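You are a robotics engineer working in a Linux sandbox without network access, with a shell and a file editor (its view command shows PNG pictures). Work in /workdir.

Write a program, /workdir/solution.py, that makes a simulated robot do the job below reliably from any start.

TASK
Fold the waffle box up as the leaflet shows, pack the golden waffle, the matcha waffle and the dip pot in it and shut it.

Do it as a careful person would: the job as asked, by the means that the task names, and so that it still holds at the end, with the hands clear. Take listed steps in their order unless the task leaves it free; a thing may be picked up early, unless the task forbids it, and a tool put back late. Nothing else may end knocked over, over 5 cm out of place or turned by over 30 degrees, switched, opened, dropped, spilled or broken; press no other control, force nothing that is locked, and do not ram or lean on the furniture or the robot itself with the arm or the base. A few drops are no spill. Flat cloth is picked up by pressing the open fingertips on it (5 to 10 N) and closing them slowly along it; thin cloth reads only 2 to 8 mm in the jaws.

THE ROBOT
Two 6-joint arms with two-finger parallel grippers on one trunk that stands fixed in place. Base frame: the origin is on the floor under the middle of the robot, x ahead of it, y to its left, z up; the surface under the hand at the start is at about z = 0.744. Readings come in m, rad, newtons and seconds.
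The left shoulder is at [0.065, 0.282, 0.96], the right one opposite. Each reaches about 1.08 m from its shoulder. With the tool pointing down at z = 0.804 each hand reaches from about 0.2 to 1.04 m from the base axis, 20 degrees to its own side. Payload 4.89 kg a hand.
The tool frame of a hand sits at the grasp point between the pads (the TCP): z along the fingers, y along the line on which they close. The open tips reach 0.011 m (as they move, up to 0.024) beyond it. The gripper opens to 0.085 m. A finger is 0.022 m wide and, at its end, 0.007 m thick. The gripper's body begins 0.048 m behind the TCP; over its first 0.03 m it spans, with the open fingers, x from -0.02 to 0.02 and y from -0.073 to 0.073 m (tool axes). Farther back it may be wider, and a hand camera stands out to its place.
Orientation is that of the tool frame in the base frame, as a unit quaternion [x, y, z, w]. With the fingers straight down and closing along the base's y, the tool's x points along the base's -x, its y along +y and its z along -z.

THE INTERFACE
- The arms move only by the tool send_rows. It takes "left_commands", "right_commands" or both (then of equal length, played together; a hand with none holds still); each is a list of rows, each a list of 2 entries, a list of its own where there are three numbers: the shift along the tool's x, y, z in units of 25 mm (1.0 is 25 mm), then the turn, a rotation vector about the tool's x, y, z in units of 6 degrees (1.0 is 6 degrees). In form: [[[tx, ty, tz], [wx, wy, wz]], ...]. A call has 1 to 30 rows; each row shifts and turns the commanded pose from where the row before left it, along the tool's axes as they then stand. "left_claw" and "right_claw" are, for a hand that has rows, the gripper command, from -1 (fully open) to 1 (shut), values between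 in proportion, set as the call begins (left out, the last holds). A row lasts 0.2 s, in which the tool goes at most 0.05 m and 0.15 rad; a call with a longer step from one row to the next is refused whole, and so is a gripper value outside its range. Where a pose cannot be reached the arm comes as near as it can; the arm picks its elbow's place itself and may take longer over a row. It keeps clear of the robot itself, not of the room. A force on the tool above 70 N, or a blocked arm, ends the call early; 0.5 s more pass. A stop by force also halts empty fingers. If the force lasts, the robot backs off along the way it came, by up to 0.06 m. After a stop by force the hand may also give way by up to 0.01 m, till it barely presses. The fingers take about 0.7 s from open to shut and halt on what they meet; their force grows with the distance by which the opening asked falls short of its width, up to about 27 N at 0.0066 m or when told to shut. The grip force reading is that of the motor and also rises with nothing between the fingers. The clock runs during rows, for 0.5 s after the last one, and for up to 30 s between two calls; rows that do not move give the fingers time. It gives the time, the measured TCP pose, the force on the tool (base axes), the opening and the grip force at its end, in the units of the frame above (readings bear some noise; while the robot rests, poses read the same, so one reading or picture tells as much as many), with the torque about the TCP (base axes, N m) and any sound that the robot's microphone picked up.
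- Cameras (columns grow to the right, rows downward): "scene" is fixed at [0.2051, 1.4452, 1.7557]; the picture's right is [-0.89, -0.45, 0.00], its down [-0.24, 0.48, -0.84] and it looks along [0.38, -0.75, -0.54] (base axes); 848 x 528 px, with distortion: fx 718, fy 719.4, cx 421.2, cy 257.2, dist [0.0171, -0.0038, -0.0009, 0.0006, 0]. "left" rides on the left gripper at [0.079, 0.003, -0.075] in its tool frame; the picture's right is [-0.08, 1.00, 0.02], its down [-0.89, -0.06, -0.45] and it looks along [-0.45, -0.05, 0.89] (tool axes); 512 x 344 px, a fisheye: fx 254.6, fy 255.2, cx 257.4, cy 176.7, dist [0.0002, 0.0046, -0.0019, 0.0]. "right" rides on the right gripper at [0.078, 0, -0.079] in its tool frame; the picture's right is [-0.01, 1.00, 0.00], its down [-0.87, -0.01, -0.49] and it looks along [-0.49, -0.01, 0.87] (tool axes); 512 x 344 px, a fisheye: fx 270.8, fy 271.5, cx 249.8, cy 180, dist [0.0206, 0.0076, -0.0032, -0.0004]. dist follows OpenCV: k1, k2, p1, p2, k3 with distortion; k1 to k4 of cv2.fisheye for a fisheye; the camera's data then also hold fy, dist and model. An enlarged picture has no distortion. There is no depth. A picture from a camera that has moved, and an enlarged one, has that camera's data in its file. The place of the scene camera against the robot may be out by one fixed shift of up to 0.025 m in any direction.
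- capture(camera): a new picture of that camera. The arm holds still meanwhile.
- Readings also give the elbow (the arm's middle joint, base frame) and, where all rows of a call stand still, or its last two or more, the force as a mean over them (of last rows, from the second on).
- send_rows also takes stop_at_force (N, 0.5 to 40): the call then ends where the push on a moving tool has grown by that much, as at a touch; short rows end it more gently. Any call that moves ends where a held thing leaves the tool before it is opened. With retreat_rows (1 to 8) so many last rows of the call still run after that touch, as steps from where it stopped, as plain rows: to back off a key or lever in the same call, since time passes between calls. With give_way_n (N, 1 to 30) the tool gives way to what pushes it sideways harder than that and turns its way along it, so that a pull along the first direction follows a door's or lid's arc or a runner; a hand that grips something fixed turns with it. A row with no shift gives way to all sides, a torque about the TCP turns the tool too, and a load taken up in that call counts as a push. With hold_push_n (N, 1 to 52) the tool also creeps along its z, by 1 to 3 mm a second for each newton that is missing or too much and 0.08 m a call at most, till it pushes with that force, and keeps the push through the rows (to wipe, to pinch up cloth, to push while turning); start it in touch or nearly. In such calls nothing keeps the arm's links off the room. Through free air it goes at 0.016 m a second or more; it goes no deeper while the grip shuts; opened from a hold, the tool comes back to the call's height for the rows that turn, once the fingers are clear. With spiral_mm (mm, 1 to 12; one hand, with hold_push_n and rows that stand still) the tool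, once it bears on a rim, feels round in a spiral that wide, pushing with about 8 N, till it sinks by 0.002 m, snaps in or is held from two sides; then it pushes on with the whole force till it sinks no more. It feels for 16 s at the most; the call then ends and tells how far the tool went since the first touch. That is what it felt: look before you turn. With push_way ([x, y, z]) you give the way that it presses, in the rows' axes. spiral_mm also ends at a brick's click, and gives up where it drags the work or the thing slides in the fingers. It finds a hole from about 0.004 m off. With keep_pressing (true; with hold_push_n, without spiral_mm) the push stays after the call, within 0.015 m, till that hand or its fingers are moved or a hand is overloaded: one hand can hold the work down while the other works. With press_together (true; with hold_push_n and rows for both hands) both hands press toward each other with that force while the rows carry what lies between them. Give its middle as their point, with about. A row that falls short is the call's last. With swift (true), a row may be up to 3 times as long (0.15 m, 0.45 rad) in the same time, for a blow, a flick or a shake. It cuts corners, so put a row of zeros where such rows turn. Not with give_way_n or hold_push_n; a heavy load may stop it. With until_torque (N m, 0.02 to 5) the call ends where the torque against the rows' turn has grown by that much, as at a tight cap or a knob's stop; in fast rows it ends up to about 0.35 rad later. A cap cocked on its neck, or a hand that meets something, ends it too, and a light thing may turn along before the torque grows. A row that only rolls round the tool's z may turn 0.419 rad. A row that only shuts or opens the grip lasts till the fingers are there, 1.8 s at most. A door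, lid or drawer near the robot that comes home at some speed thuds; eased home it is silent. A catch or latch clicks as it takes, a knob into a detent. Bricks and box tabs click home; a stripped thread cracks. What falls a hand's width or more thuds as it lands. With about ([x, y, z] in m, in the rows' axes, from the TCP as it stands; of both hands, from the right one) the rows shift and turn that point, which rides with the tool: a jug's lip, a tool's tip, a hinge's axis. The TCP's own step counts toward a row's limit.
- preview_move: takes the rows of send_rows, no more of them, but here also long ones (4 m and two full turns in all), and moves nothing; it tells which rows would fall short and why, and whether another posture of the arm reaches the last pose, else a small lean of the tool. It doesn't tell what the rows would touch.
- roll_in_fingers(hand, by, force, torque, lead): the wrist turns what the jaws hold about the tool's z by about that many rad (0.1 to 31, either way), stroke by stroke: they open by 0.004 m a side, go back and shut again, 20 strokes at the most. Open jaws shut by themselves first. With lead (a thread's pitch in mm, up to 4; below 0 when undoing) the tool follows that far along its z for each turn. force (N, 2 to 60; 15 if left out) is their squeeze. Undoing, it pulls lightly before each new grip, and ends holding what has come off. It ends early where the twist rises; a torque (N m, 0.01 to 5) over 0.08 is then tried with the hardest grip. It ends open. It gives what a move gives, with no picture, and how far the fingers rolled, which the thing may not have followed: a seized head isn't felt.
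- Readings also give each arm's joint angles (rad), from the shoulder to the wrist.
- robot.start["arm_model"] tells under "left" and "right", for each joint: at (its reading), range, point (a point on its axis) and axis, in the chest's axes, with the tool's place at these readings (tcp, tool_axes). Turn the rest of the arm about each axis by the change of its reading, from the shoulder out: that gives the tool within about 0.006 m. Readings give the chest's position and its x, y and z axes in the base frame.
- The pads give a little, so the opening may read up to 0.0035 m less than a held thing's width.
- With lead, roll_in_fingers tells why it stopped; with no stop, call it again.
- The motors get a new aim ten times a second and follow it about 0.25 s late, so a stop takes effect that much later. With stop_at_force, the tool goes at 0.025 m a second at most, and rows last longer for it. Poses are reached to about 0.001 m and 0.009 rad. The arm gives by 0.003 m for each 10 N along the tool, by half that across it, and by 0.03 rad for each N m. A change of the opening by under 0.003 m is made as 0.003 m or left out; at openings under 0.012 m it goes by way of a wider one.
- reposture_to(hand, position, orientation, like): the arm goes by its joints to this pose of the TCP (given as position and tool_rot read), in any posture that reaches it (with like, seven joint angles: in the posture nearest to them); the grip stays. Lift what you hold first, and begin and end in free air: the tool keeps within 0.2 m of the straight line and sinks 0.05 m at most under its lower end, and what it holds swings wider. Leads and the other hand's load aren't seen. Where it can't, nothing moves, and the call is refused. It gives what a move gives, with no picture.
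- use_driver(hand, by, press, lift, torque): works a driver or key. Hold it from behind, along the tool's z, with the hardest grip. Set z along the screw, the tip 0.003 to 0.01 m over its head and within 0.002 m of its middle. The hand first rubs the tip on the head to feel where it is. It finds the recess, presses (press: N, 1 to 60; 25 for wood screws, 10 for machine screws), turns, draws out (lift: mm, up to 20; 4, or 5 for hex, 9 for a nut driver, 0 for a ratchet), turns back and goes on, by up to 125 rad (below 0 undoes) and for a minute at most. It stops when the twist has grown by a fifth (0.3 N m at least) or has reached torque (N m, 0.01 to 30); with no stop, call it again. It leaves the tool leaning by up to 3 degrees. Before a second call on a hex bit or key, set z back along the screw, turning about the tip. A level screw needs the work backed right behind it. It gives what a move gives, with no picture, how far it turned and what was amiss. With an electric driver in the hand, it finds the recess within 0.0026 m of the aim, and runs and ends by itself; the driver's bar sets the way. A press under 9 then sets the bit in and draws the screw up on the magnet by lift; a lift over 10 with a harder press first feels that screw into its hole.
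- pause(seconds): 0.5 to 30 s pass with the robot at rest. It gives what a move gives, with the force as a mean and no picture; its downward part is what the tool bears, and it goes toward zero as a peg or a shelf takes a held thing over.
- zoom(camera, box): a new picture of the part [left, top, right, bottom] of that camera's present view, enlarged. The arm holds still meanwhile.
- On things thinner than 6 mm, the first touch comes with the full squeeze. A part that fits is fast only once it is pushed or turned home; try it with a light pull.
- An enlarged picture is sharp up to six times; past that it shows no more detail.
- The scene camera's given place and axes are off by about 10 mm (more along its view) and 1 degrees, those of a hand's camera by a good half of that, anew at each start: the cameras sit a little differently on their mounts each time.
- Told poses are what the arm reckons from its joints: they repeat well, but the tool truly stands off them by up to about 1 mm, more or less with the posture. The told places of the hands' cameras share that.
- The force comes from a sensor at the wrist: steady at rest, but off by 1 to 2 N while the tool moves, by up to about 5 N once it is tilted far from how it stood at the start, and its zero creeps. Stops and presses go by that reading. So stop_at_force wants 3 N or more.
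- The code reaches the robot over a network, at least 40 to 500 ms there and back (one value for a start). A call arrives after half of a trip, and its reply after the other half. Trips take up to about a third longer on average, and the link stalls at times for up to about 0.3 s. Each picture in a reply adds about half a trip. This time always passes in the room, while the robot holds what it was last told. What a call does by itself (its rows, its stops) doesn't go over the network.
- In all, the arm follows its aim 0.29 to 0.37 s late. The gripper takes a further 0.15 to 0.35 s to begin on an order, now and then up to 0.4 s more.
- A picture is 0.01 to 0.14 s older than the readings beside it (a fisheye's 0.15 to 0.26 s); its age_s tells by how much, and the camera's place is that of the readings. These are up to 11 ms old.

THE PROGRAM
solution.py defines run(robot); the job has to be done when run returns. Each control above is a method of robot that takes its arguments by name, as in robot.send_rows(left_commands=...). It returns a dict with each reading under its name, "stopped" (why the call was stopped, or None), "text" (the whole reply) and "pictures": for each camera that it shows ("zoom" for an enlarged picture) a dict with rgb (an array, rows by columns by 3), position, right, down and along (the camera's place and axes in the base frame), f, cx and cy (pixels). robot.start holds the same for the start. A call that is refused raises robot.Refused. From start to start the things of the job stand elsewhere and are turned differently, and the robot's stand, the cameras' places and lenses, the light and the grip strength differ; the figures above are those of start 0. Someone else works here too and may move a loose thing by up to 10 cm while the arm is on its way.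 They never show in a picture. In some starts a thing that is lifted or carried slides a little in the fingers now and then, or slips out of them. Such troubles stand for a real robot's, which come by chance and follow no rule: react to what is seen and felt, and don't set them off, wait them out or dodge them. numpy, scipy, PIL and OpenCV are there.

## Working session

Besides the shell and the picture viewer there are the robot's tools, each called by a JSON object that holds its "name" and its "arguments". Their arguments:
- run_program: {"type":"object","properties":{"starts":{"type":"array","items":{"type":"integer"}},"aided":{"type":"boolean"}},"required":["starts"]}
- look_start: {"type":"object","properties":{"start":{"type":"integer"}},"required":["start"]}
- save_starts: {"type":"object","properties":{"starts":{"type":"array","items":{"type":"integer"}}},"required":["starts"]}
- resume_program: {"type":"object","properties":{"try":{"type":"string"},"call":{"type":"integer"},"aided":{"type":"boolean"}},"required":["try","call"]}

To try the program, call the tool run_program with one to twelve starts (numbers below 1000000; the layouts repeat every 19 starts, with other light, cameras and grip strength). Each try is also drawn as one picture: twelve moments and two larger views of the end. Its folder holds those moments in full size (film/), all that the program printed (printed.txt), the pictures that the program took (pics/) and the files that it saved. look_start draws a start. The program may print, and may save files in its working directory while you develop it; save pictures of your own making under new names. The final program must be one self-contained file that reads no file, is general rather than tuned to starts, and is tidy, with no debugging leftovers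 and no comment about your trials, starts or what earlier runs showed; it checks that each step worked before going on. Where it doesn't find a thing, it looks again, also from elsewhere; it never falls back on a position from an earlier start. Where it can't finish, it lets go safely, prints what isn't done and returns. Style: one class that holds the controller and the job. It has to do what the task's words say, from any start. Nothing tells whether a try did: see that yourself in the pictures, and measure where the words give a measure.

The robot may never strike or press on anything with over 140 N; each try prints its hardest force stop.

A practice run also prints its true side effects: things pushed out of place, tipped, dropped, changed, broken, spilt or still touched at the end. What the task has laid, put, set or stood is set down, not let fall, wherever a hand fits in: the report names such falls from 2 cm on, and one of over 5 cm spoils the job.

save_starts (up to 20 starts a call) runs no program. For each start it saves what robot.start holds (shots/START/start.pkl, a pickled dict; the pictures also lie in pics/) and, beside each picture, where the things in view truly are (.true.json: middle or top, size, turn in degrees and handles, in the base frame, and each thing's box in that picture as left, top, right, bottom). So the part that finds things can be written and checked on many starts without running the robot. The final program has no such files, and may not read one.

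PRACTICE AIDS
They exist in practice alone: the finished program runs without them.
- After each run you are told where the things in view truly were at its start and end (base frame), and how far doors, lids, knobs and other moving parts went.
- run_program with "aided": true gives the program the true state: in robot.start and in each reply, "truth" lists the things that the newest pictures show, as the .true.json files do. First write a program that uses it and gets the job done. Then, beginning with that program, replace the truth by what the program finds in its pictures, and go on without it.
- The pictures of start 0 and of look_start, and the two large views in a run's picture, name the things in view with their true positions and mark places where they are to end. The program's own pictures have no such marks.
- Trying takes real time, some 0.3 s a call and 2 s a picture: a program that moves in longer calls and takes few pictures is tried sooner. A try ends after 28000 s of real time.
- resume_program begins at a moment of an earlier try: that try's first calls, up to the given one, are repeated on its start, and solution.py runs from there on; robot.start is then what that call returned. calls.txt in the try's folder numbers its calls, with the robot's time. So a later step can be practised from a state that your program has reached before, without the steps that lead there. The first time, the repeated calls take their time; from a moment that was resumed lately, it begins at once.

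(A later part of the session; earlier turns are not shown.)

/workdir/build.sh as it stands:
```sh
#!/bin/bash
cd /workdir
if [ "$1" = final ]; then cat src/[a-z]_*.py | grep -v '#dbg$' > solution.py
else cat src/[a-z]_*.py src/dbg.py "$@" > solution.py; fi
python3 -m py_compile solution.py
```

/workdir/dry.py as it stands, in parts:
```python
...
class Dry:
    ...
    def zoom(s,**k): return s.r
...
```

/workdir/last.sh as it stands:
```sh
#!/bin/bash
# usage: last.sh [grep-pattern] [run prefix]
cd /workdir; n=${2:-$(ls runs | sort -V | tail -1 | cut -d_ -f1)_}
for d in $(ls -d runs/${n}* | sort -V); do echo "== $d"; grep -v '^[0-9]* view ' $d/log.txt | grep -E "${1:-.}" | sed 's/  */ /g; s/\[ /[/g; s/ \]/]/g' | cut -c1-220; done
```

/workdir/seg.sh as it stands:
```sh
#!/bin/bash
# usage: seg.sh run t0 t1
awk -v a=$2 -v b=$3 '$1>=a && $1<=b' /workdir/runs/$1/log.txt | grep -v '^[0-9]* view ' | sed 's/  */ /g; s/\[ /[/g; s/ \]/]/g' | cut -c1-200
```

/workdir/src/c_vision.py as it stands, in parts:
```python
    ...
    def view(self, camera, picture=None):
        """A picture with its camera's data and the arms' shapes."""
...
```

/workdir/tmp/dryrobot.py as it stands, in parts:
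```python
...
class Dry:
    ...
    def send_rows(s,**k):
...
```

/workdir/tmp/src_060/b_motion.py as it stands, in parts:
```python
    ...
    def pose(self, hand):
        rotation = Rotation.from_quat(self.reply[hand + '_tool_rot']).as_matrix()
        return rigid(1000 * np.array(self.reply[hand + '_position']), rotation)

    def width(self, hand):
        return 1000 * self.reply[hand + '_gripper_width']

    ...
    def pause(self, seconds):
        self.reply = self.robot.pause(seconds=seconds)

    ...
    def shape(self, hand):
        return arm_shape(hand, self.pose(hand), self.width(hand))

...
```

{"name": "run_program", "arguments": {"starts": [95,10,108,25,103], "aided": true}}

```text
start 95: the program ran to its end; ended at 911 s after 535 calls; force stops 0; side effects: none; picture: runs/063_start95/film.png
truly, at the start (base frame, m): waffle box middle [0.749, 0.22, 0.745], turned -37.0 degrees; golden waffle middle [0.756, -0.267, 0.753], turned 115.0 degrees; waffle box inside top [0.75, 0.221, 0.747], turned -37.0 degrees; matcha waffle middle [0.92, -0.294, 0.753], turned 57.0 degrees; dip pot middle [0.829, -0.084, 0.756], turned 126.0 degrees; waffle box left front ear middle [0.593, 0.209, 0.745], turned to -0.0 degrees (shut 90.0, open 0.0); waffle box left side middle [0.655, 0.291, 0.745], turned to -0.0 degrees (shut 90.0, open 0.0); waffle box wall top middle [0.669, 0.114, 0.745], turned to -0.0 degrees (shut 90.0, open 0.0); waffle box front wall middle [0.687, 0.137, 0.745], turned to -0.0 degrees (shut 90.0, open 0.0); waffle box inner wall middle [0.651, 0.09, 0.745], turned to -0.0 degrees (shut 90.0, open 0.0); waffle box left back ear middle [0.717, 0.373, 0.745], turned to 0.0 degrees (shut 90.0, open 0.0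); waffle box right front ear middle [0.781, 0.067, 0.745], turned to -0.0 degrees (shut 90.0, open 0.0)
truly, at the end (base frame, m): waffle box middle [0.749, 0.22, 0.745], turned -37.0 degrees; golden waffle middle [0.759, -0.269, 0.753], turned 114.0 degrees; waffle box inside top [0.75, 0.221, 0.747], turned -37.0 degrees; matcha waffle middle [0.924, -0.3, 0.753], turned 54.0 degrees; dip pot middle [0.83, -0.083, 0.756], turned 126.0 degrees; waffle box right front ear middle [0.781, 0.067, 0.745], turned to -0.0 degrees (shut 90.0, open 0.0); waffle box inner wall middle [0.651, 0.09, 0.745], turned to -0.0 degrees (shut 90.0, open 0.0); waffle box wall top middle [0.669, 0.114, 0.745], turned to -0.0 degrees (shut 90.0, open 0.0); waffle box front wall middle [0.687, 0.137, 0.745], turned to -0.0 degrees (shut 90.0, open 0.0); waffle box right side middle [0.843, 0.148, 0.745], turned to -0.0 degrees (shut 90.0, open 0.0)
truly, parts that move: waffle box left front ear turns from 90 (shut) to 0 (open) degrees: -0 at the start, -0 to -0 on the way, -0 at the end; waffle box left side turns from 90 (shut) to 0 (open) degrees: -0 at the start, -0 to -0 on the way, -0 at the end; waffle box wall top turns from 90 (shut) to 0 (open) degrees: -0 at the start, -0 to -0 on the way, -0 at the end; waffle box front wall turns from 90 (shut) to 0 (open) degrees: -0 at the start, -0 to -0 on the way, -0 at the end; waffle box inner wall turns from 90 (shut) to 0 (open) degrees: -0 at the start, -0 to -0 on the way, -0 at the end; waffle box left back ear turns from 90 (shut) to 0 (open) degrees: 0 at the start, 0 to 0 on the way, 0 at the end; waffle box right front ear turns from 90 (shut) to 0 (open) degrees: -0 at the start, -0 to -0 on the way, -0 at the end; waffle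 box right side turns from 90 (shut) to 0 (open) degrees: -0 at the start, -0 to -0 on the way, -0 at the end

start 10: the program ran to its end; ended at 569 s after 365 calls; force stops 0; side effects: none; picture: runs/063_start10/film.png
truly, at the start (base frame, m): waffle box middle [0.805, 0.022, 0.734], turned 149.0 degrees; golden waffle middle [0.667, -0.356, 0.742], turned 168.0 degrees; waffle box inside top [0.804, 0.02, 0.735], turned 149.0 degrees; matcha waffle middle [0.801, -0.366, 0.742], turned 64.0 degrees; dip pot middle [0.874, -0.457, 0.743], turned -38.0 degrees; waffle box lid flap middle [0.653, -0.23, 0.734], turned to 0.0 degrees (shut 90.0, open 0.0); waffle box right back ear middle [0.651, -0.005, 0.734], turned to 0.0 degrees (shut 90.0, open 0.0); waffle box right lid wing middle [0.608, -0.098, 0.734], turned to 0.0 degrees (shut 90.0, open 0.0); waffle box right side middle [0.704, 0.083, 0.734], turned to 0.0 degrees (shut 90.0, open 0.0); waffle box lid middle [0.701, -0.15, 0.734], turned to -0.0 degrees (shut 90.0, open 0.0); waffle box back wall middle [0.752, -0.066, 0.734], turned to -0.0 degrees (shut 90.0, open 0.0); waffle box left lid wing middle [0.791, -0.209, 0.734], turned to 0.0 degrees (shut 90.0, open 0.0); waffle box right front ear middle [0.757, 0.171, 0.734], turned to -0.0 degrees (shut 90.0, open 0.0)
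truly, at the end (base frame, m): waffle box middle [0.805, 0.022, 0.734], turned 149.0 degrees; golden waffle middle [0.668, -0.358, 0.742], turned 169.0 degrees; waffle box inside top [0.804, 0.02, 0.735], turned 149.0 degrees; matcha waffle middle [0.803, -0.363, 0.742], turned 63.0 degrees; dip pot middle [0.874, -0.456, 0.743], turned -38.0 degrees; waffle box lid flap middle [0.653, -0.23, 0.734], turned to 0.0 degrees (shut 90.0, open 0.0); waffle box left lid wing middle [0.791, -0.209, 0.734], turned to 0.0 degrees (shut 90.0, open 0.0); waffle box lid middle [0.701, -0.15, 0.734], turned to -0.0 degrees (shut 90.0, open 0.0); waffle box right lid wing middle [0.608, -0.098, 0.734], turned to 0.0 degrees (shut 90.0, open 0.0); waffle box left back ear middle [0.853, -0.127, 0.734], turned to 0.0 degrees (shut 90.0, open 0.0); waffle box back wall middle [0.752, -0.066, 0.734], turned to -0.0 degrees (shut 90.0, open 0.0); waffle box right back ear middle [0.651, -0.005, 0.734], turned to 0.0 degrees (shut 90.0, open 0.0); waffle box left side middle [0.906, -0.039, 0.734], turned to -0.0 degrees (shut 90.0, open 0.0); waffle box leaflet middle [1.064, -0.188, 0.865], turned -113.0 degrees; waffle box right side middle [0.704, 0.083, 0.734], turned to 0.0 degrees (shut 90.0, open 0.0)
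truly, parts that move: waffle box lid flap turns from 90 (shut) to 0 (open) degrees: 0 at the start, 0 to 0 on the way, 0 at the end; waffle box right back ear turns from 90 (shut) to 0 (open) degrees: 0 at the start, 0 to 0 on the way, 0 at the end; waffle box right lid wing turns from 90 (shut) to 0 (open) degrees: 0 at the start, 0 to 0 on the way, 0 at the end; waffle box right side turns from 90 (shut) to 0 (open) degrees: 0 at the start, 0 to 0 on the way, 0 at the end; waffle box lid turns from 90 (shut) to 0 (open) degrees: -0 at the start, -0 to -0 on the way, -0 at the end; waffle box back wall turns from 90 (shut) to 0 (open) degrees: -0 at the start, -0 to -0 on the way, -0 at the end; waffle box left lid wing turns from 90 (shut) to 0 (open) degrees: 0 at the start, 0 to 0 on the way, 0 at the end; waffle box right front ear turns from 90 (shut) to 0 (open) degrees: -0 at the start, -0 to -0 on the way, -0 at the end

start 108: the program ran to its end; ended at 718 s after 433 calls; force stops 0; side effects: none; picture: runs/063_start108/film.png
truly, at the start (base frame, m): waffle box middle [0.849, -0.061, 0.75], turned 157.0 degrees; golden waffle middle [0.76, -0.608, 0.759], turned -118.0 degrees; waffle box inside top [0.848, -0.062, 0.752], turned 157.0 degrees; matcha waffle middle [0.646, -0.463, 0.759], turned -84.0 degrees; dip pot middle [0.882, -0.585, 0.761], turned 22.0 degrees; waffle box right back ear middle [0.7, -0.11, 0.75], turned to 0.0 degrees (shut 90.0, open 0.0); waffle box right side middle [0.74, -0.015, 0.75], turned to 0.0 degrees (shut 90.0, open 0.0); waffle box right lid wing middle [0.671, -0.208, 0.75], turned to 0.0 degrees (shut 90.0, open 0.0); waffle box right front ear middle [0.78, 0.079, 0.75], turned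 to -0.0 degrees (shut 90.0, open 0.0); waffle box back wall middle [0.809, -0.156, 0.75], turned to -0.0 degrees (shut 90.0, open 0.0); waffle box lid flap middle [0.735, -0.333, 0.75], turned to 0.0 degrees (shut 90.0, open 0.0); waffle box lid middle [0.771, -0.246, 0.75], turned to 0.0 degrees (shut 90.0, open 0.0)
truly, at the end (base frame, m): waffle box middle [0.849, -0.061, 0.75], turned 157.0 degrees; golden waffle middle [0.762, -0.606, 0.759], turned -113.0 degrees; waffle box inside top [0.848, -0.062, 0.752], turned 157.0 degrees; matcha waffle middle [0.649, -0.462, 0.759], turned -84.0 degrees; dip pot middle [0.882, -0.585, 0.761], turned 22.0 degrees; waffle box lid flap middle [0.735, -0.333, 0.75], turned to 0.0 degrees (shut 90.0, open 0.0); waffle box left lid wing middle [0.869, -0.291, 0.75], turned to 0.0 degrees (shut 90.0, open 0.0); waffle box lid middle [0.771, -0.246, 0.75], turned to 0.0 degrees (shut 90.0, open 0.0); waffle box right lid wing middle [0.671, -0.208, 0.75], turned to 0.0 degrees (shut 90.0, open 0.0); waffle box left back ear middle [0.918, -0.201, 0.75], turned to 0.0 degrees (shut 90.0, open 0.0); waffle box back wall middle [0.809, -0.156, 0.75], turned to -0.0 degrees (shut 90.0, open 0.0)
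truly, parts that move: waffle box right back ear turns from 90 (shut) to 0 (open) degrees: 0 at the start, 0 to 0 on the way, 0 at the end; waffle box right side turns from 90 (shut) to 0 (open) degrees: 0 at the start, 0 to 0 on the way, 0 at the end; waffle box right lid wing turns from 90 (shut) to 0 (open) degrees: 0 at the start, 0 to 0 on the way, 0 at the end; waffle box right front ear turns from 90 (shut) to 0 (open) degrees: -0 at the start, -0 to -0 on the way, -0 at the end; waffle box back wall turns from 90 (shut) to 0 (open) degrees: -0 at the start, -0 to -0 on the way, -0 at the end; waffle box lid flap turns from 90 (shut) to 0 (open) degrees: 0 at the start, 0 to 0 on the way, 0 at the end; waffle box lid turns from 90 (shut) to 0 (open) degrees: 0 at the start, 0 to 0 on the way, 0 at the end; waffle box left lid wing turns from 90 (shut) to 0 (open) degrees: 0 at the start, 0 to 0 on the way, 0 at the end

start 25: the program ran to its end; ended at 594 s after 446 calls; force stops 0; side effects: none; picture: runs/063_start25/film.png
truly, at the start (base frame, m): waffle box middle [0.777, 0.012, 0.733], turned -2.0 degrees; golden waffle middle [0.903, -0.308, 0.742], turned -7.0 degrees; waffle box inside top [0.777, 0.014, 0.735], turned -2.0 degrees; matcha waffle middle [0.721, -0.436, 0.742], turned 64.0 degrees; dip pot middle [0.868, -0.399, 0.745], turned 68.0 degrees; waffle box left back ear middle [0.663, 0.119, 0.733], turned to 0.0 degrees (shut 90.0, open 0.0); waffle box left lid wing middle [0.678, 0.22, 0.733], turned to 0.0 degrees (shut 90.0, open 0.0); waffle box left side middle [0.659, 0.017, 0.733], turned to -0.0 degrees (shut 90.0, open 0.0); waffle box back wall middle [0.781, 0.115, 0.733], turned to -0.0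 degrees (shut 90.0, open 0.0); waffle box lid middle [0.785, 0.213, 0.733], turned to 0.0 degrees (shut 90.0, open 0.0); waffle box lid flap middle [0.788, 0.306, 0.733], turned to 0.0 degrees (shut 90.0, open 0.0); waffle box left front ear middle [0.655, -0.086, 0.733], turned to -0.0 degrees (shut 90.0, open 0.0); waffle box right back ear middle [0.899, 0.11, 0.733], turned to 0.0 degrees (shut 90.0, open 0.0); waffle box right lid wing middle [0.892, 0.212, 0.733], turned to 0.0 degrees (shut 90.0, open 0.0); waffle box front wall middle [0.772, -0.091, 0.733], turned to -0.0 degrees (shut 90.0, open 0.0); waffle box right side middle [0.895, 0.007, 0.733], turned to -0.0 degrees (shut 90.0, open 0.0)
truly, at the end (base frame, m): waffle box middle [0.777, 0.012, 0.733], turned -2.0 degrees; golden waffle middle [0.901, -0.308, 0.742], turned -7.0 degrees; waffle box inside top [0.777, 0.014, 0.735], turned -2.0 degrees; matcha waffle middle [0.723, -0.437, 0.742], turned 64.0 degrees; dip pot middle [0.867, -0.398, 0.745], turned 69.0 degrees; waffle box inner wall middle [0.77, -0.151, 0.733], turned to -0.0 degrees (shut 90.0, open 0.0); waffle box right front ear middle [0.89, -0.095, 0.733], turned to -0.0 degrees (shut 90.0, open 0.0); waffle box wall top middle [0.771, -0.121, 0.733], turned to -0.0 degrees (shut 90.0, open 0.0); waffle box front wall middle [0.772, -0.091, 0.733], turned to -0.0 degrees (shut 90.0, open 0.0); waffle box leaflet middle [1.049, -0.04, 0.864], turned -96.0 degrees; waffle box right side middle [0.895, 0.007, 0.733], turned to -0.0 degrees (shut 90.0, open 0.0); waffle box left front ear middle [0.655, -0.086, 0.733], turned to -0.0 degrees (shut 90.0, open 0.0); waffle box left side middle [0.659, 0.017, 0.733], turned to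 -0.0 degrees (shut 90.0, open 0.0); waffle box right back ear middle [0.899, 0.11, 0.733], turned to 0.0 degrees (shut 90.0, open 0.0); waffle box back wall middle [0.781, 0.115, 0.733], turned to -0.0 degrees (shut 90.0, open 0.0)
truly, parts that move: waffle box left back ear turns from 90 (shut) to 0 (open) degrees: 0 at the start, 0 to 0 on the way, 0 at the end; waffle box left lid wing turns from 90 (shut) to 0 (open) degrees: 0 at the start, 0 to 0 on the way, 0 at the end; waffle box left side turns from 90 (shut) to 0 (open) degrees: -0 at the start, -0 to -0 on the way, -0 at the end; waffle box back wall turns from 90 (shut) to 0 (open) degrees: -0 at the start, -0 to -0 on the way, -0 at the end; waffle box lid turns from 90 (shut) to 0 (open) degrees: 0 at the start, 0 to 0 on the way, 0 at the end; waffle box lid flap turns from 90 (shut) to 0 (open) degrees: 0 at the start, 0 to 0 on the way, 0 at the end; waffle box left front ear turns from 90 (shut) to 0 (open) degrees: -0 at the start, -0 to -0 on the way, -0 at the end; waffle box right back ear turns from 90 (shut) to 0 (open) degrees: 0 at the start, 0 to 0 on the way, 0 at the end

start 103: the program ran to its end; ended at 498 s after 354 calls; force stops 0; side effects: none; picture: runs/063_start103/film.png
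truly, at the start (base frame, m): waffle box middle [0.786, 0.224, 0.746], turned 158.0 degrees; golden waffle middle [0.871, -0.254, 0.755], turned 86.0 degrees; waffle box inside top [0.785, 0.222, 0.748], turned 158.0 degrees; matcha waffle middle [0.767, -0.464, 0.755], turned 103.0 degrees; dip pot middle [0.854, -0.369, 0.757], turned 35.0 degrees; waffle box right side middle [0.676, 0.268, 0.746], turned to 0.0 degrees (shut 90.0, open 0.0); waffle box right back ear middle [0.638, 0.173, 0.746], turned to 0.0 degrees (shut 90.0, open 0.0); waffle box right front ear middle [0.714, 0.363, 0.746], turned to -0.0 degrees (shut 90.0, open 0.0); waffle box back wall middle [0.747, 0.128, 0.746], turned to -0.0 degrees (shut 90.0, open 0.0); waffle box front wall middle [0.824, 0.32, 0.746], turned to -0.0 degrees (shut 90.0, open 0.0); waffle box wall top middle [0.835, 0.348, 0.746], turned to -0.0 degrees (shut 90.0, open 0.0); waffle box right lid wing middle [0.61, 0.074, 0.746], turned to 0.0 degrees (shut 90.0, open 0.0); waffle box inner wall middle [0.846, 0.375, 0.746], turned to -0.0 degrees (shut 90.0, open 0.0); waffle box lid middle [0.711, 0.037, 0.746], turned to -0.0 degrees (shut 90.0, open 0.0); waffle box left side middle [0.895, 0.18, 0.746], turned to -0.0 degrees (shut 90.0, open 0.0); waffle box left back ear middle [0.857, 0.085, 0.746], turned to 0.0 degrees (shut 90.0, open 0.0)
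truly, at the end (base frame, m): waffle box middle [0.786, 0.224, 0.746], turned 158.0 degrees; golden waffle middle [0.87, -0.254, 0.755], turned 86.0 degrees; waffle box inside top [0.785, 0.222, 0.748], turned 158.0 degrees; matcha waffle middle [0.789, -0.461, 0.755], turned 112.0 degrees; dip pot middle [0.854, -0.37, 0.757], turned 35.0 degrees; waffle box left lid wing middle [0.809, -0.006, 0.746], turned to 0.0 degrees (shut 90.0, open 0.0); waffle box lid flap middle [0.676, -0.049, 0.746], turned to 0.0 degrees (shut 90.0, open 0.0); waffle box lid middle [0.711, 0.037, 0.746], turned to -0.0 degrees (shut 90.0, open 0.0); waffle box left back ear middle [0.857, 0.085, 0.746], turned to 0.0 degrees (shut 90.0, open 0.0); waffle box back wall middle [0.747, 0.128, 0.746], turned to -0.0 degrees (shut 90.0, open 0.0); waffle box right lid wing middle [0.61, 0.074, 0.746], turned to 0.0 degrees (shut 90.0, open 0.0); waffle box leaflet middle [1.077, 0.13, 0.877], turned -88.0 degrees; waffle box left side middle [0.895, 0.18, 0.746], turned to -0.0 degrees (shut 90.0, open 0.0)
truly, parts that move: waffle box right side turns from 90 (shut) to 0 (open) degrees: 0 at the start, 0 to 0 on the way, 0 at the end; waffle box right back ear turns from 90 (shut) to 0 (open) degrees: 0 at the start, 0 to 0 on the way, 0 at the end; waffle box right front ear turns from 90 (shut) to 0 (open) degrees: -0 at the start, -0 to -0 on the way, -0 at the end; waffle box back wall turns from 90 (shut) to 0 (open) degrees: -0 at the start, -0 to -0 on the way, -0 at the end; waffle box front wall turns from 90 (shut) to 0 (open) degrees: -0 at the start, -0 to -0 on the way, -0 at the end; waffle box wall top turns from 90 (shut) to 0 (open) degrees: -0 at the start, -0 to -0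 on the way, -0 at the end; waffle box right lid wing turns from 90 (shut) to 0 (open) degrees: 0 at the start, 0 to 0 on the way, 0 at the end; waffle box inner wall turns from 90 (shut) to 0 (open) degrees: -0 at the start, -0 to -0 on the way, -0 at the end
```

{"name": "resume_program", "arguments": {"try": "061_start98", "call": 471, "aided": true}}

```text
start 98: the program ran to its end; ended at 1388 s after 3 calls; force stops 1, the hardest at 70 N; side effects: wb matcha is still touched; picture: runs/064_start98/film.png
truly, at the start (base frame, m): waffle box middle [0.778, -0.195, 0.75], turned -24.0 degrees; golden waffle middle [0.896, -0.475, 0.758], turned 78.0 degrees; waffle box inside top [0.778, -0.194, 0.751], turned -24.0 degrees; matcha waffle middle [0.69, -0.541, 0.758], turned 29.0 degrees; dip pot middle [0.605, -0.415, 0.76], turned 6.0 degrees; waffle box left back ear middle [0.713, -0.053, 0.75], turned to 0.0 degrees (shut 90.0, open 0.0); waffle box left lid wing middle [0.765, 0.035, 0.75], turned to 0.0 degrees (shut 90.0, open 0.0); waffle box left side middle [0.67, -0.146, 0.75], turned to -0.0 degrees (shut 90.0, open 0.0); waffle box inner wall middle [0.71, -0.343, 0.75], turned to -0.0 degrees (shut 90.0, open 0.0); waffle box wall top middle [0.723, -0.316, 0.75], turned to -0.0 degrees (shut 90.0, open 0.0); waffle box left front ear middle [0.628, -0.24, 0.75], turned to -0.0 degrees (shut 90.0, open 0.0); waffle box back wall middle [0.82, -0.101, 0.75], turned to -0.0 degrees (shut 90.0, open 0.0); waffle box front wall middle [0.735, -0.289, 0.75], turned to -0.0 degrees (shut 90.0, open 0.0); waffle box lid middle [0.861, -0.012, 0.75], turned to 0.0 degrees (shut 90.0, open 0.0)
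truly, at the end (base frame, m): waffle box middle [0.715, -0.038, 0.75], turned -7.0 degrees; golden waffle middle [0.769, -0.043, 0.761], turned 83.0 degrees; waffle box inside top [0.715, -0.036, 0.751], turned -7.0 degrees; matcha waffle middle [0.691, -0.544, 0.758], turned 25.0 degrees; dip pot middle [0.605, -0.415, 0.76], turned 6.0 degrees; waffle box right front ear middle [0.767, -0.118, 0.776], turned to 89.6 degrees (shut 90.0, open 0.0); waffle box front wall middle [0.705, -0.114, 0.776], turned to 89.5 degrees (shut 90.0, open 0.0); waffle box wall top middle [0.706, -0.111, 0.803], turned to 80.7 degrees (shut 90.0, open 0.0); waffle box inner wall middle [0.706, -0.107, 0.778], turned to 98.4 degrees (shut 90.0, open 0.0); waffle box left front ear middle [0.644, -0.103, 0.776], turned to 89.6 degrees (shut 90.0, open 0.0)
truly, parts that move: waffle box left back ear turns from 90 (shut) to 0 (open) degrees: 0 at the start, -32.8 to 145 on the way, 85.4 at the end; waffle box left lid wing turns from 90 (shut) to 0 (open) degrees: 0 at the start, 0 to 160.9 on the way, 95.7 at the end; waffle box left side turns from 90 (shut) to 0 (open) degrees: -0 at the start, -0 to 147.9 on the way, 90.3 at the end; waffle box inner wall turns from 90 (shut) to 0 (open) degrees: -0 at the start, -0 to 109.8 on the way, 98.4 at the end; waffle box wall top turns from 90 (shut) to 0 (open) degrees: -0 at the start, -0 to 97.5 on the way, 80.7 at the end; waffle box left front ear turns from 90 (shut) to 0 (open) degrees: -0 at the start, -32.8 to 146.1 on the way, 89.6 at the end; waffle box back wall turns from 90 (shut) to 0 (open) degrees: -0 at the start, -0 to 90.5 on the way, 28.2 at the end; waffle box front wall turns from 90 (shut) to 0 (open) degrees: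 -0 at the start, -0 to 90.5 on the way, 89.5 at the end
```

```bash
cd /workdir; ./last.sh . 063 | sed -E 's/( -?[0-9.]+\/0\.[01][0-9]){1,}( -?[0-9.]+\/0\.[01][0-9])/ ..\2/g; s/\/0\./\/./g' | cut -c1-200; ./last.sh . 064
```

```text
== runs/063_start10
95 d l8: .. 0.3/.08 0.6/.82 0.9/.57 1.2/.60 1.5/2.08 | w0.80 [-0.2 0.2 0.1] t0 F1.9 | [-0.7 -0.6 0.8] t0 F2.2
165 d l20: .. 0.6/.03 0.9/1.48 | w1.10 [0. -0.1 -0.2] t0 F1.1 | [-0.3 -0.3 0.4] t0 F1.3
234 d l40: .. 0.6/.05 0.9/1.40 | w1.30 [-0.1 -0.2 0.6] t0 F1.0 | [-0.1 0.1 0.4] t0 F1.0
291 m l0: -0.3/.45 0.0/.45 0.3/.50 | w1.00 [0.1 0.3 -0.1] t1 F0.5 | [0.2 0.6 0.4] t1 F0.3
344 m l20: -0.3/.33 0.0/.20 0.3/1.03 | w0.60 [-0.1 0.2 -3.2] t0 F0.5 | [1.5 0. -14.8] t0 F0.1
396 m l40: .. 0.0/.10 0.3/1.05 | w0.40 [1.1 2. -15.1] t0 F0.1 | [0.9 1.7 -14.7] t0 F0.1
452 g l0: .. 0.0/.08 0.3/.50 | w0.30 [-0.1 -0.1 0.8] t0 F0.4 | [-0.1 0.1 0.1] t0 F0.5
497 g l20: -0.3/.08 0.0/.62 | w1.20 [0.1 0. -1.9] t0 F1.2 | [0.9 -2.7 -14.5] t0 F0.1
503 resync right [-2. 2.3 -0.3] 0.011
517 resync left [-1.8 -2.3 3.4] 0.002
567 g l40: -0.3/.28 0.0/.15 0.3/.93 | w0.80 [0. 0. -1.5] t0 F0.8 | [-1. -1. -14.7] t0 F0.0
== runs/063_start25
104 d l8: .. 0.3/.05 0.6/.40 .. 1.2/.05 1.5/.85 1.8/.95 2.1/.45 2.4/1.27 | w1.00 [0.1 -0.2 0.1] t0 F1.4 | [0.2 0.1 0.1] t0 F1.1
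185 d l20: .. 0.6/.03 0.9/.40 1.2/.45 1.5/.28 1.8/1.10 | w0.70 [0.2 -0.2 -0.4] t0 F0.9 | [-0.5 -0.4 -0.6] t0 F1.0
274 d l40: .. 0.3/.05 0.6/.47 0.9/.22 1.2/.25 1.5/.70 1.8/.53 2.1/1.67 | w0.10 [-0.7 0. -0.5] t0 F1.7 | [-0.2 0.3 -0.7] t0 F1.2
314 m l8: -0.3/.47 | w0.80 [0. 0.3 -14.5] t0 F0.1 | [-0.3 2.6 -32.8] t0 F0.1
382 m l20: .. 0.6/.05 0.9/.82 | w1.00 [-0.2 0.3 -1.9] t0 F0.6 | [0.4 0.1 -2.2] t0 F0.4
436 m l40: .. 0.3/.08 0.6/.68 | w1.70 [0. 0. -1.7] t0 F0.2 | [-0.3 0.7 -1.3] t0 F0.7
492 g l0: .. 0.0/.05 0.3/.43 0.6/.50 | w0.90 [-0.1 -0.2 0.7] t0 F0.2 | [0.1 0.3 -0.1] t0 F0.4
538 g l20: .. 0.0/.08 0.3/.62 | w1.90 [-2.1 -0.7 -14.4] t0 F0.1 | [-2.4 -1.4 -14.7] t0 F0.1
593 g l40: .. 0.0/.05 0.3/.45 0.6/.58 | w1.40 [-3.2 -0.1 -15.4] t0 F0.0 | [-2.5 -0.6 -15.3] t0 F0.1
== runs/063_start95
98 d l0: .. 0.3/.08 0.6/.57 0.9/.12 1.2/1.58 | w0.90 [0.2 -0.1 -0.4] t0 F1.6 | [0.1 0.6 0.1] t0 F1.7
197 d l20: -0.3/.30 .. 0.3/.03 0.6/.53 0.9/.17 1.2/1.93 | w1.40 [0.1 -1. 0.5] t0 F1.6 | [0.5 0. -0.3] t0 F1.7
284 d l40: .. 0.3/.03 0.6/.77 0.9/.23 1.2/1.57 | w1.10 [-0.3 0. -0.4] t0 F1.9 | [-0.1 -0.3 -0.2] t0 F1.7
292 travel right 21 lack 2.5
411 m l13: .. 1.2/.10 1.5/.23 1.8/.33 2.1/.52 | w0.40 [0.1 0.2 -14.5] t0 F0.1 | [-0.2 20.6 -32.] t0 F0.1
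563 m l21: -0.3/.25 .. 2.1/.15 2.4/.45 2.7/.20 3.0/.25 3.3/.53L | w1.00 [-0.4 0.1 -15.2] t0 F0.1 | [-13.9 0.5 -32.6] t0 F0.0
696 m l13: -0.3/.23 .. 1.2/.03 1.5/.22 .. 2.4/.15 2.7/.55 | w-0.20 [0.1 -1.2 -14.9] t0 F0.1 | [0.1 -1.3 -14.5] t0 F0.1
758 g l10: .. 0.0/.10 0.3/1.10 | w0.40 [0.2 0.2 0.4] t0 F0.9 | [0.5 0.1 0.2] t0 F1.0
836 g l20: -0.3/.05 0.0/.20 .. 0.6/.18 0.9/.75 | w1.20 [0.2 0.2 0.2] t0 F1.0 | [0.1 0.5 -2.8] t0 F0.2
852 resync left [5.8 2.5 -0.2] 0.010
909 g l40: .. 0.0/.08 0.3/.45 | w0.60 [-0.1 0. 0.3] t0 F0.6 | [0.5 -0.3 0.4] t0 F0.5
== runs/063_start103
87 d l30: .. 0.3/.10 0.6/.45 0.9/.28 1.2/.20 1.5/2.35 | w0.40 [0.1 0.2 -0.3] t0 F2.2 | [0.1 -0.2 -0.5] t0 F2.5
88 travel right 10 lack 2.2
182 d l21: .. 0.0/.17 0.3/.33 0.6/.15 0.9/.20 1.2/.05 1.5/.75 1.8/.88 2.1/2.65 | w1.10 [0. 0.1 0.5] t0 F2.4 | [0.6 -0.1 -0.1] t0 F2.5
246 d l40: .. 0.3/.05 0.6/.20 0.9/1.43 | w1.50 [-0.2 0. -0.4] t0 F1.2 | [-0.3 0.3 0.5] t0 F1.1
302 m l50: -0.3/.22 0.0/.03 0.3/.25 0.6/.85 | w0.40 [-1.1 1.8 -14.5] t0 F0.2 | [-0.7 1.6 -14.2] t0 F0.1
336 m l50: -0.3/.65 | w1.00 [-0.7 0.2 -5.3] t2 F0.7 | [22.9 1.3 -15.7] t0 F0.2
370 m l41: -0.3/.75 | w0.80 [-0.9 -0.1 -15.5] t0 F0.1 | [-0.4 -0.4 -15.4] t0 F0.1
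371 travel right 8 lack 3.5
413 g l8: -0.3/.38 0.0/.47 | w1.30 [-0.2 -0.1 -15.1] t0 F0.1 | [-0.6 -0.4 -15.1] t0 F0.1
455 g l20: -0.3/.45 0.0/.50 | w0.60 [-0.9 -0.1 -14.5] t0 F0.1 | [-0.6 -0.3 -14.6] t0 F0.1
497 g l40: -0.3/.10 0.0/.50 | w1.70 [-0.4 0. -15.] t0 F0.2 | [0.4 0. -15.2] t0 F0.0
== runs/063_start108
105 d l20: .. 0.3/.05 0.6/.60 0.9/.30 1.2/.17 1.5/1.82 | w1.10 [-0.2 0. 0.1] t0 F1.5 | [-0.4 0.2 0.] t0 F1.5
190 d l20: .. 0.9/.10 1.2/1.15 | w0.50 [0.1 -0.2 0.7] t0 F1.0 | [-0.1 -0.3 0.] t0 F0.9
276 d l40: .. 0.9/.08 1.2/1.20 | w1.10 [-0.1 -0.1 0.1] t0 F1.3 | [-0.1 -0.7 0.4] t0 F1.1
356 m l0: .. 0.6/.03 0.9/.60 | w0.70 [-0.1 0.3 -0.7] t0 F0.7 | [-0.7 0. -0.2] t0 F0.3
437 m l20: .. 0.6/.08 0.9/.90 | w0.20 [-0.2 0. -0.3] t0 F0.7 | [-0.1 -0.6 0.1] t0 F0.9
504 m l40: .. 0.3/.08 0.6/.80 | w1.20 [0.3 0.1 -0.7] t0 F0.6 | [0.1 0.3 -0.2] t0 F0.5
572 g l30: .. 0.3/.12 0.6/.78 | w1.30 [-0.1 0.1 -0.9] t0 F0.4 | [-0.1 0.2 -0.5] t0 F0.6
657 g l21: .. 0.9/.17 1.2/.55 | w1.30 [2.3 2.2 -14.7] t0 F0.0 | [1.2 13.1 -33.6] t0 F0.0
661 resync right [-0.8 -2.1 -0.5] 0.003
716 g l40: .. 0.0/.03 0.3/.70 | w0.90 [0. -0.1 -0.6] t0 F0.8 | [-0.1 0. 0.2] t0 F0.9
== runs/064_start98
1387 >> ['stopped in row 1 (right hand): the force on the tool passed its limit at 70 N (the readings are from after the stop); the commanded pose is now the me']
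1387 stopped in row 1 (right hand): the force on the tool passed its limit at 70 N (the readings are from after the stop); the commanded pose is now the measured one [729.5 -518.8 783.1] [2.2, -0.5, 3.8] [-0.15, 1.082, 0
1387 time_s: 1387.4
left_position: [0.4645, 0.5304, 1.1588]
left_tool_rot: [-0.131, 0.991, -0.001, 0.002]
left_ft_force: [-0.8, 0.7, 0.9]
left_torque: [-0.09, -0.11, 0.01]
left_gripper_width: 0.0848
left_grasp_force: 0.0
left_joint angles: [-0.592, -0.225, 0.0, 1.728, 1.506, 1.569, -0.328]
left_elbow: [-
```

```bash
cd /workdir
cat > dev/x10.py <<'EOF'
def trial(s):
    h='right'; s.grip[h]=41
    def rep(t): s.note(t,s.pose(h)[:3,3],s.reply[h+'_ft_force'],s.reply[h+'_torque'],s.reply[h+'_joint angles'],'%.1f'%s.width(h),s.reply[h+'_grasp_force'])
    rep('start'); s.view('right')
    p=s.robot.zoom(camera='scene',box=[380,60,660,300])['pictures']['zoom']; cv2.imwrite('z.png',p['rgb'][...,::-1])
    s.robot.send_rows(right_commands=[[[0,0,0],[0,0,0]]]*3,right_claw=-0.7); s.pause(1); rep('open')
EOF
./build.sh dev/x10.py
```

```text
(no output)
```

{"name": "resume_program", "arguments": {"try": "061_start98", "call": 471}}

```text
start 98: the program ran to its end; ended at 1391 s after 4 calls; force stops 0; side effects: the hand isn't clear of wb matcha; picture: runs/065_start98/film.png
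truly, at the start (base frame, m): waffle box middle [0.778, -0.195, 0.75], turned -24.0 degrees; golden waffle middle [0.896, -0.475, 0.758], turned 78.0 degrees; waffle box inside top [0.778, -0.194, 0.751], turned -24.0 degrees; matcha waffle middle [0.69, -0.541, 0.758], turned 29.0 degrees; dip pot middle [0.605, -0.415, 0.76], turned 6.0 degrees; waffle box left back ear middle [0.713, -0.053, 0.75], turned to 0.0 degrees (shut 90.0, open 0.0); waffle box left lid wing middle [0.765, 0.035, 0.75], turned to 0.0 degrees (shut 90.0, open 0.0); waffle box left side middle [0.67, -0.146, 0.75], turned to -0.0 degrees (shut 90.0, open 0.0); waffle box inner wall middle [0.71, -0.343, 0.75], turned to -0.0 degrees (shut 90.0, open 0.0); waffle box wall top middle [0.723, -0.316, 0.75], turned to -0.0 degrees (shut 90.0, open 0.0); waffle box left front ear middle [0.628, -0.24, 0.75], turned to -0.0 degrees (shut 90.0, open 0.0); waffle box back wall middle [0.82, -0.101, 0.75], turned to -0.0 degrees (shut 90.0, open 0.0); waffle box front wall middle [0.735, -0.289, 0.75], turned to -0.0 degrees (shut 90.0, open 0.0); waffle box lid middle [0.861, -0.012, 0.75], turned to 0.0 degrees (shut 90.0, open 0.0)
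truly, at the end (base frame, m): waffle box middle [0.715, -0.038, 0.75], turned -7.0 degrees; golden waffle middle [0.769, -0.043, 0.761], turned 83.0 degrees; waffle box inside top [0.715, -0.036, 0.751], turned -7.0 degrees; matcha waffle middle [0.69, -0.544, 0.758], turned 26.0 degrees; dip pot middle [0.605, -0.415, 0.76], turned 6.0 degrees; waffle box right front ear middle [0.767, -0.118, 0.776], turned to 89.6 degrees (shut 90.0, open 0.0); waffle box front wall middle [0.705, -0.114, 0.776], turned to 89.5 degrees (shut 90.0, open 0.0); waffle box wall top middle [0.706, -0.111, 0.803], turned to 80.7 degrees (shut 90.0, open 0.0); waffle box inner wall middle [0.706, -0.107, 0.778], turned to 98.4 degrees (shut 90.0, open 0.0); waffle box left front ear middle [0.644, -0.103, 0.776], turned to 89.6 degrees (shut 90.0, open 0.0)
truly, parts that move: waffle box left back ear turns from 90 (shut) to 0 (open) degrees: 0 at the start, 0 to 0 on the way, 0 at the end; waffle box left lid wing turns from 90 (shut) to 0 (open) degrees: 0 at the start, 0 to 0 on the way, 0 at the end; waffle box left side turns from 90 (shut) to 0 (open) degrees: -0 at the start, -0 to -0 on the way, -0 at the end; waffle box inner wall turns from 90 (shut) to 0 (open) degrees: -0 at the start, -0 to 98.4 on the way, 98.4 at the end; waffle box wall top turns from 90 (shut) to 0 (open) degrees: -0 at the start, -0 to 80.7 on the way, 80.7 at the end; waffle box left front ear turns from 90 (shut) to 0 (open) degrees: -0 at the start, -0 to 89.6 on the way, 89.6 at the end; waffle box back wall turns from 90 (shut) to 0 (open) degrees: -0 at the start, -0 to -0 on the way, -0 at the end; waffle box front wall turns from 90 (shut) to 0 (open) degrees: -0 at the start, -0 to 89.5 on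 the way, 89.5 at the end
```

```bash
cd /workdir && ./last.sh . 065; ls runs/065*/
```

```text
== runs/065_start98
1386 start [729. -520.5 780.7] [1.2, -2.1, 2.0] [0.05, 0.19, -0.25] [-0.154, 1.082, 0.0, 0.908, 1.279, 2.145, -0.372] 42.8 7.2
1391 open [727.8 -520.9 779.8] [1.4, -1.8, -1.3] [0.11, 0.23, -0.25] [-0.155, 1.08, 0.0, 0.913, 1.285, 2.14, -0.38] 72.5 0.0
calls.txt
film
film.png
log.txt
pics
printed.txt
solution.py
view001.pkl
z.png
```

```bash
cd /workdir && python3 -c "
import cv2,glob,numpy as np
a=cv2.imread('runs/065_start98/z.png'); b=cv2.imread([f for f in sorted(glob.glob('runs/065_start98/pics/*right*.png'))][-1])
a=cv2.resize(a,(int(a.shape[1]*600/a.shape[0]),600)); b=cv2.resize(b,(893,600)); cv2.imwrite('tmp/m0.png',np.hstack([a,b]))"
```

```text
(no output)
```

View /workdir/tmp/m0.png

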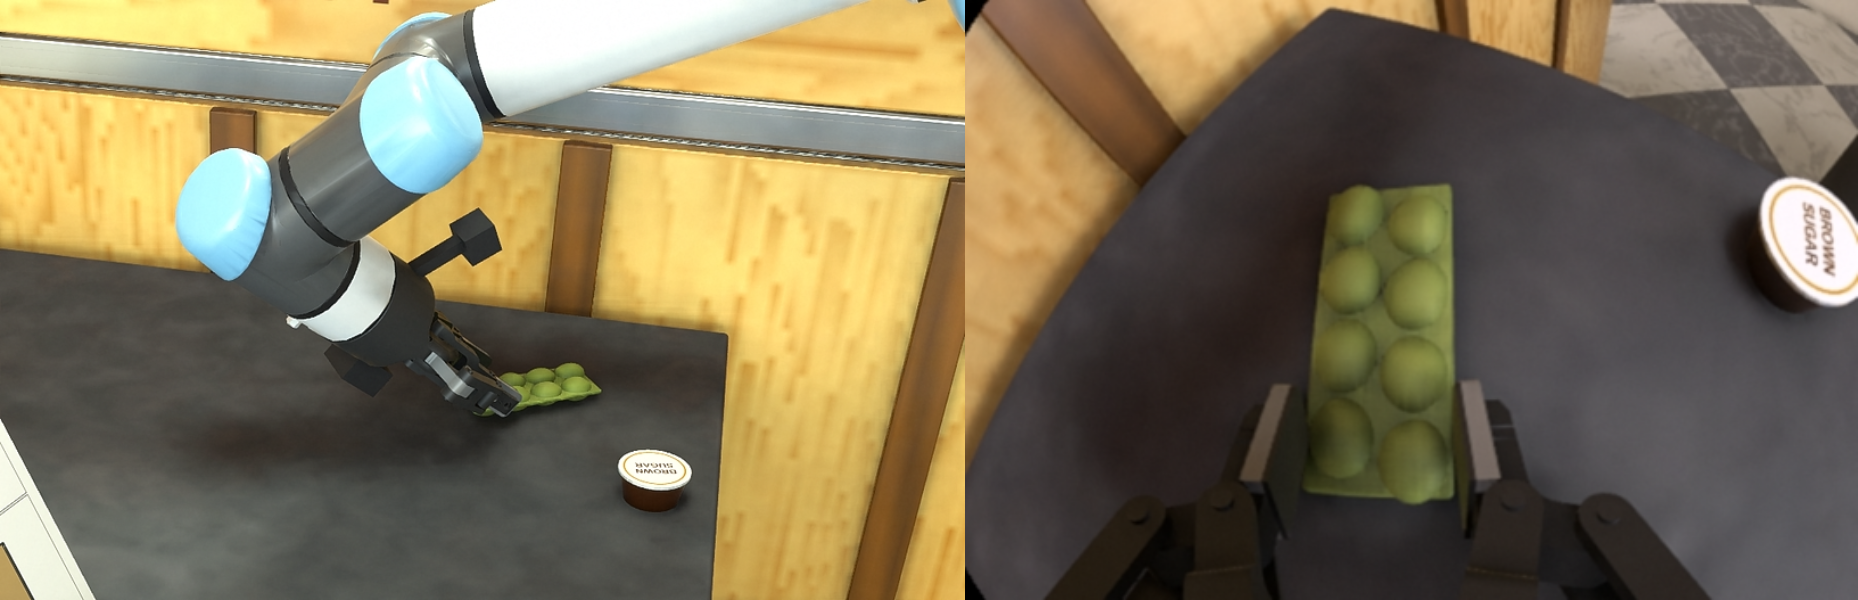

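```bash
cd /workdir
./seg.sh 061_start103 1960 2200 | grep -v resync | cut -c1-150; grep -E '^(44[0-9]|45[0-9]|49[0-9]) view' runs/061_start108/log.txt; grep -E '^(20[0-9][0-9]) view' runs/061_start103/log.txt; for s in 95 96 98 102 103 108; do echo $s $(grep fit_box runs/061_start$s/log.txt | awk '{printf "%d ", $4*100}'); done
```

```text
1962 fit_box share 0.65 n 317 [729.8 176. 745.1 183.6] true-est [-0.3 -1. -0.6] yaw 0.4 t0 F 51/51 LW 92/? RW 99/97 BW 34/? L 9/?
1970 fit_box share 0.62 n 654 [729.8 176. 745.1 183.6] true-est [-0.3 -1. -0.6] yaw 0.4 t0 F 51/51 LW 91/? RW 98/? BW 33/31 L 9/?
1986 sw r [2.1 44.6] F [0.3 -0.6] BW=65.8 IW=97.2 LBE=88.2 L=19.1 RBE=88.2 WT=82
1993 sw r [2.6 44.7] F [0.7 0.] BW=64
1993 68 r at [-0.2 42. 55.6] err [-0.2 0.6 0.4] F [-0.9 0.7 0.] w75.1 true-est [-1.6 -101.1 -0.6] yaw -0.6 t0
1997 tuck l at [-1.1 -67. 80.8] err [-1. -0.4 -0.1] F [-1.1 -0.9 0.6] w0.0 true-est [-1.6 -101.1 -0.6] yaw -0.6 t0
1999 in l at [-1.3 -70.8 60.5] err [-1.2 -0.8 -0.2] F [-0.7 -0.1 2.] w0.0 BW=68.4 true-est [-1.6 -101.1 -0.6] yaw -0.6 t0
1999 in r at [-0.4 41.4 50.8] err [-0.3 1.2 0.6] F [-0.9 0.1 -0.2] w75.1 true-est [-1.6 -101.1 -0.6] yaw -0.6 t0
2006 sw r [2.7 44.5] F [-0.3 -0.1] BW=72.6
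2026 held r at [-0.5 40.9 40.8] err [-0.5 0.9 0.5] F [-0.1 -0.4 0.2] w75.1 true-est [-1.2 -111.2 -0.6] yaw -0.6 t0
2030 sw r [20.9 100.2] F [-1.6 -1.1] BW=65.1
2040 fit_box share 0.46 n 243 [725.6 288.8 745.1 182.5] true-est [1.7 1.7 -0.6] yaw 0.5 t0 F 93/51 LW 89/90 RW 95/97 BW 49/? L 20/17
2048 fit_box share 0.21 n 518 [729.5 207.2 745.1 182.6] true-est [1.9 -80. -0.6] yaw 0.4 t0 F 86/52 LW 91/? RW 98/? BW 63/43 L 38/?
2053 fit_box share 0.25 n 696 [730.5 194.7 745.1 183.6] true-est [0.7 -92.5 -0.6] yaw -0.6 t0 F 87/? LW 88/? RW 98/? BW 43/43 L 56/15
2064 fit_box share 0.41 n 686 [725.6 276.3 745.1 182.5] true-est [1.1 -10.8 -0.6] yaw 0.5 t0 F 85/52 LW 93/90 RW 98/? BW 51/? L 10/15
2064 TROUBLE the box can't be made out
2064 STEP shut ('back wall', 'lid', 'flap')
2083 fit_box share 0.66 n 289 [725. 286.3 745.1 182.7] true-est [0.9 -0.7 -0.6] yaw 0.3 t0 F 52/52 LW 91/90 RW 100/97 BW 47/43 L 12/15
2090 fit_box share 0.53 n 585 [724.8 286.5 745.1 182.5] true-est [0.8 -0.5 -0.6] yaw 0.5 t0 F 50/52 LW 92/90 RW 101/97 BW 45/43 L 15/15
2090 move by [5.7 -111.7 0. 1.] from 19
2090 slide left room 25 cost 4
2098 fit_box share 0.60 n 302 [726.3 286.4 745.1 182.5] true-est [2.3 -0.7 -0.6] yaw 0.5 t0 F 53/52 LW 91/90 RW 98/97 BW 46/43 L 12/15
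2104 fit_box share 0.54 n 592 [724.9 286.5 745.1 182.5] true-est [0.8 -0.5 -0.6] yaw 0.5 t0 F 49/52 LW 91/90 RW 100/97 BW 45/43 L 15/15
2132 fit_box share 0.62 n 326 [730.9 174.8 745.1 183.3] true-est [0.8 -1.3 -0.6] yaw -0.3 t0 F 50/52 LW 91/90 RW 101/97 BW 43/43 L 16/15
2143 fit_box share 0.51 n 644 [731.2 175.5 745.1 182.8] true-est [1.1 -0.5 -0.6] yaw 0.2 t0 F 51/52 LW 91/90 RW 97/97 BW 44/? L 15/15
2143 team right room 25 cost 0 hold 1
2159 press l at [-0.6 -64.9 64.4] err [-1.1 0.6 3.5] F [1. 2.5 9.6] w0.0 BW=42.9 LBE=86.4 L=15.4 RBE=86.6 true-est [1.1 -1.5 -0.6] yaw 0.2 t0
2169 fit_box share 0.56 n 305 [731.1 175.6 745.1 183.3] true-est [1. -1.4 -0.6] yaw -0.3 t0 F 51/52 LW 91/? RW 97/97 BW 43/? L 16/?
2178 fit_box share 0.64 n 656 [730.5 175.5 745.1 183.3] true-est [0.4 -1.6 -0.6] yaw -0.3 t0 F 53/52 LW 90/? RW 98/? BW 45/43 L 13/?
2190 sw r [2.1 45.6] F [2.9 0.5] BW=90.5 LBE=90 L=50.7 LF=52.5 RBE=90
447 view 23 right
455 view 24 right
492 view 27 left
2040 view 86 right
2048 view 87 right
2053 view 88 right
2064 view 89 right
2083 view 90 left
2090 view 91 left
2098 view 92 left
95 85 90 87 85 92 69 80 81 88 54 63 62 53 70 69 87 80 81 82 71 76 63 50 72 70 68 52 78 88 72 70 67 73 70 67 70 67 67 74 69 72 68 74 73 59 65 67 59 62 69 82 74
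96 93 78 78 76 91 83 75 79 87 59 56 62 69 72 79 79 88 66 55 90 75 71 80 72 75 76 83 74 69 70 66 78 68 81 64 79 72 82 79 80 63 81 71 78 69 75 69 72 68 77 64 74 71 74 68 67 72 75 73 79 73 76 73 78 69
98 97 83 81 80 86 80 81 86 74 72 74 80 52 55 75 65 79 88 85 83 69 73 90 69 62 61 88 75 78 79 76 70 70 71 60 66 70 72 79 74 64 55 57 56 69 71 73 64 56 62 64 67 62 68 56 61 64 71 62 63 56 60
102 92 92 88 85 73 73 72 61 67 69 70 76 70 75 67 74 85 90 69 74 91 86 74 79 71 68 62 60 64 47 33 49 56 30 18 21 18 15 31 43 45 28 31 41 40
103 89 80 77 77 81 66 67 63 68 59 61 46 56 56 64 68 67 51 59 64 70 64 80 82 59 62 62 60 56 47 54 68 69 66 56 56 64 63 78 59 64 70 78 54 64 52 66 70 63 68 61 64 65 62 46 21 25 41 66 53 60 54 62 51 56 64 73 61
108 96 84 81 81 83 79 61 79 67 59 47 48 47 48 68 54 56 26 52 49 46 47 44 74 47 54 42 54 46 59 52 42 52 56 61 66 86 48 64 53 60 56 69 62 73 72 73 80 63 61 64 68 64 62 65 67 65 69 57 64 64 65 62 67
```

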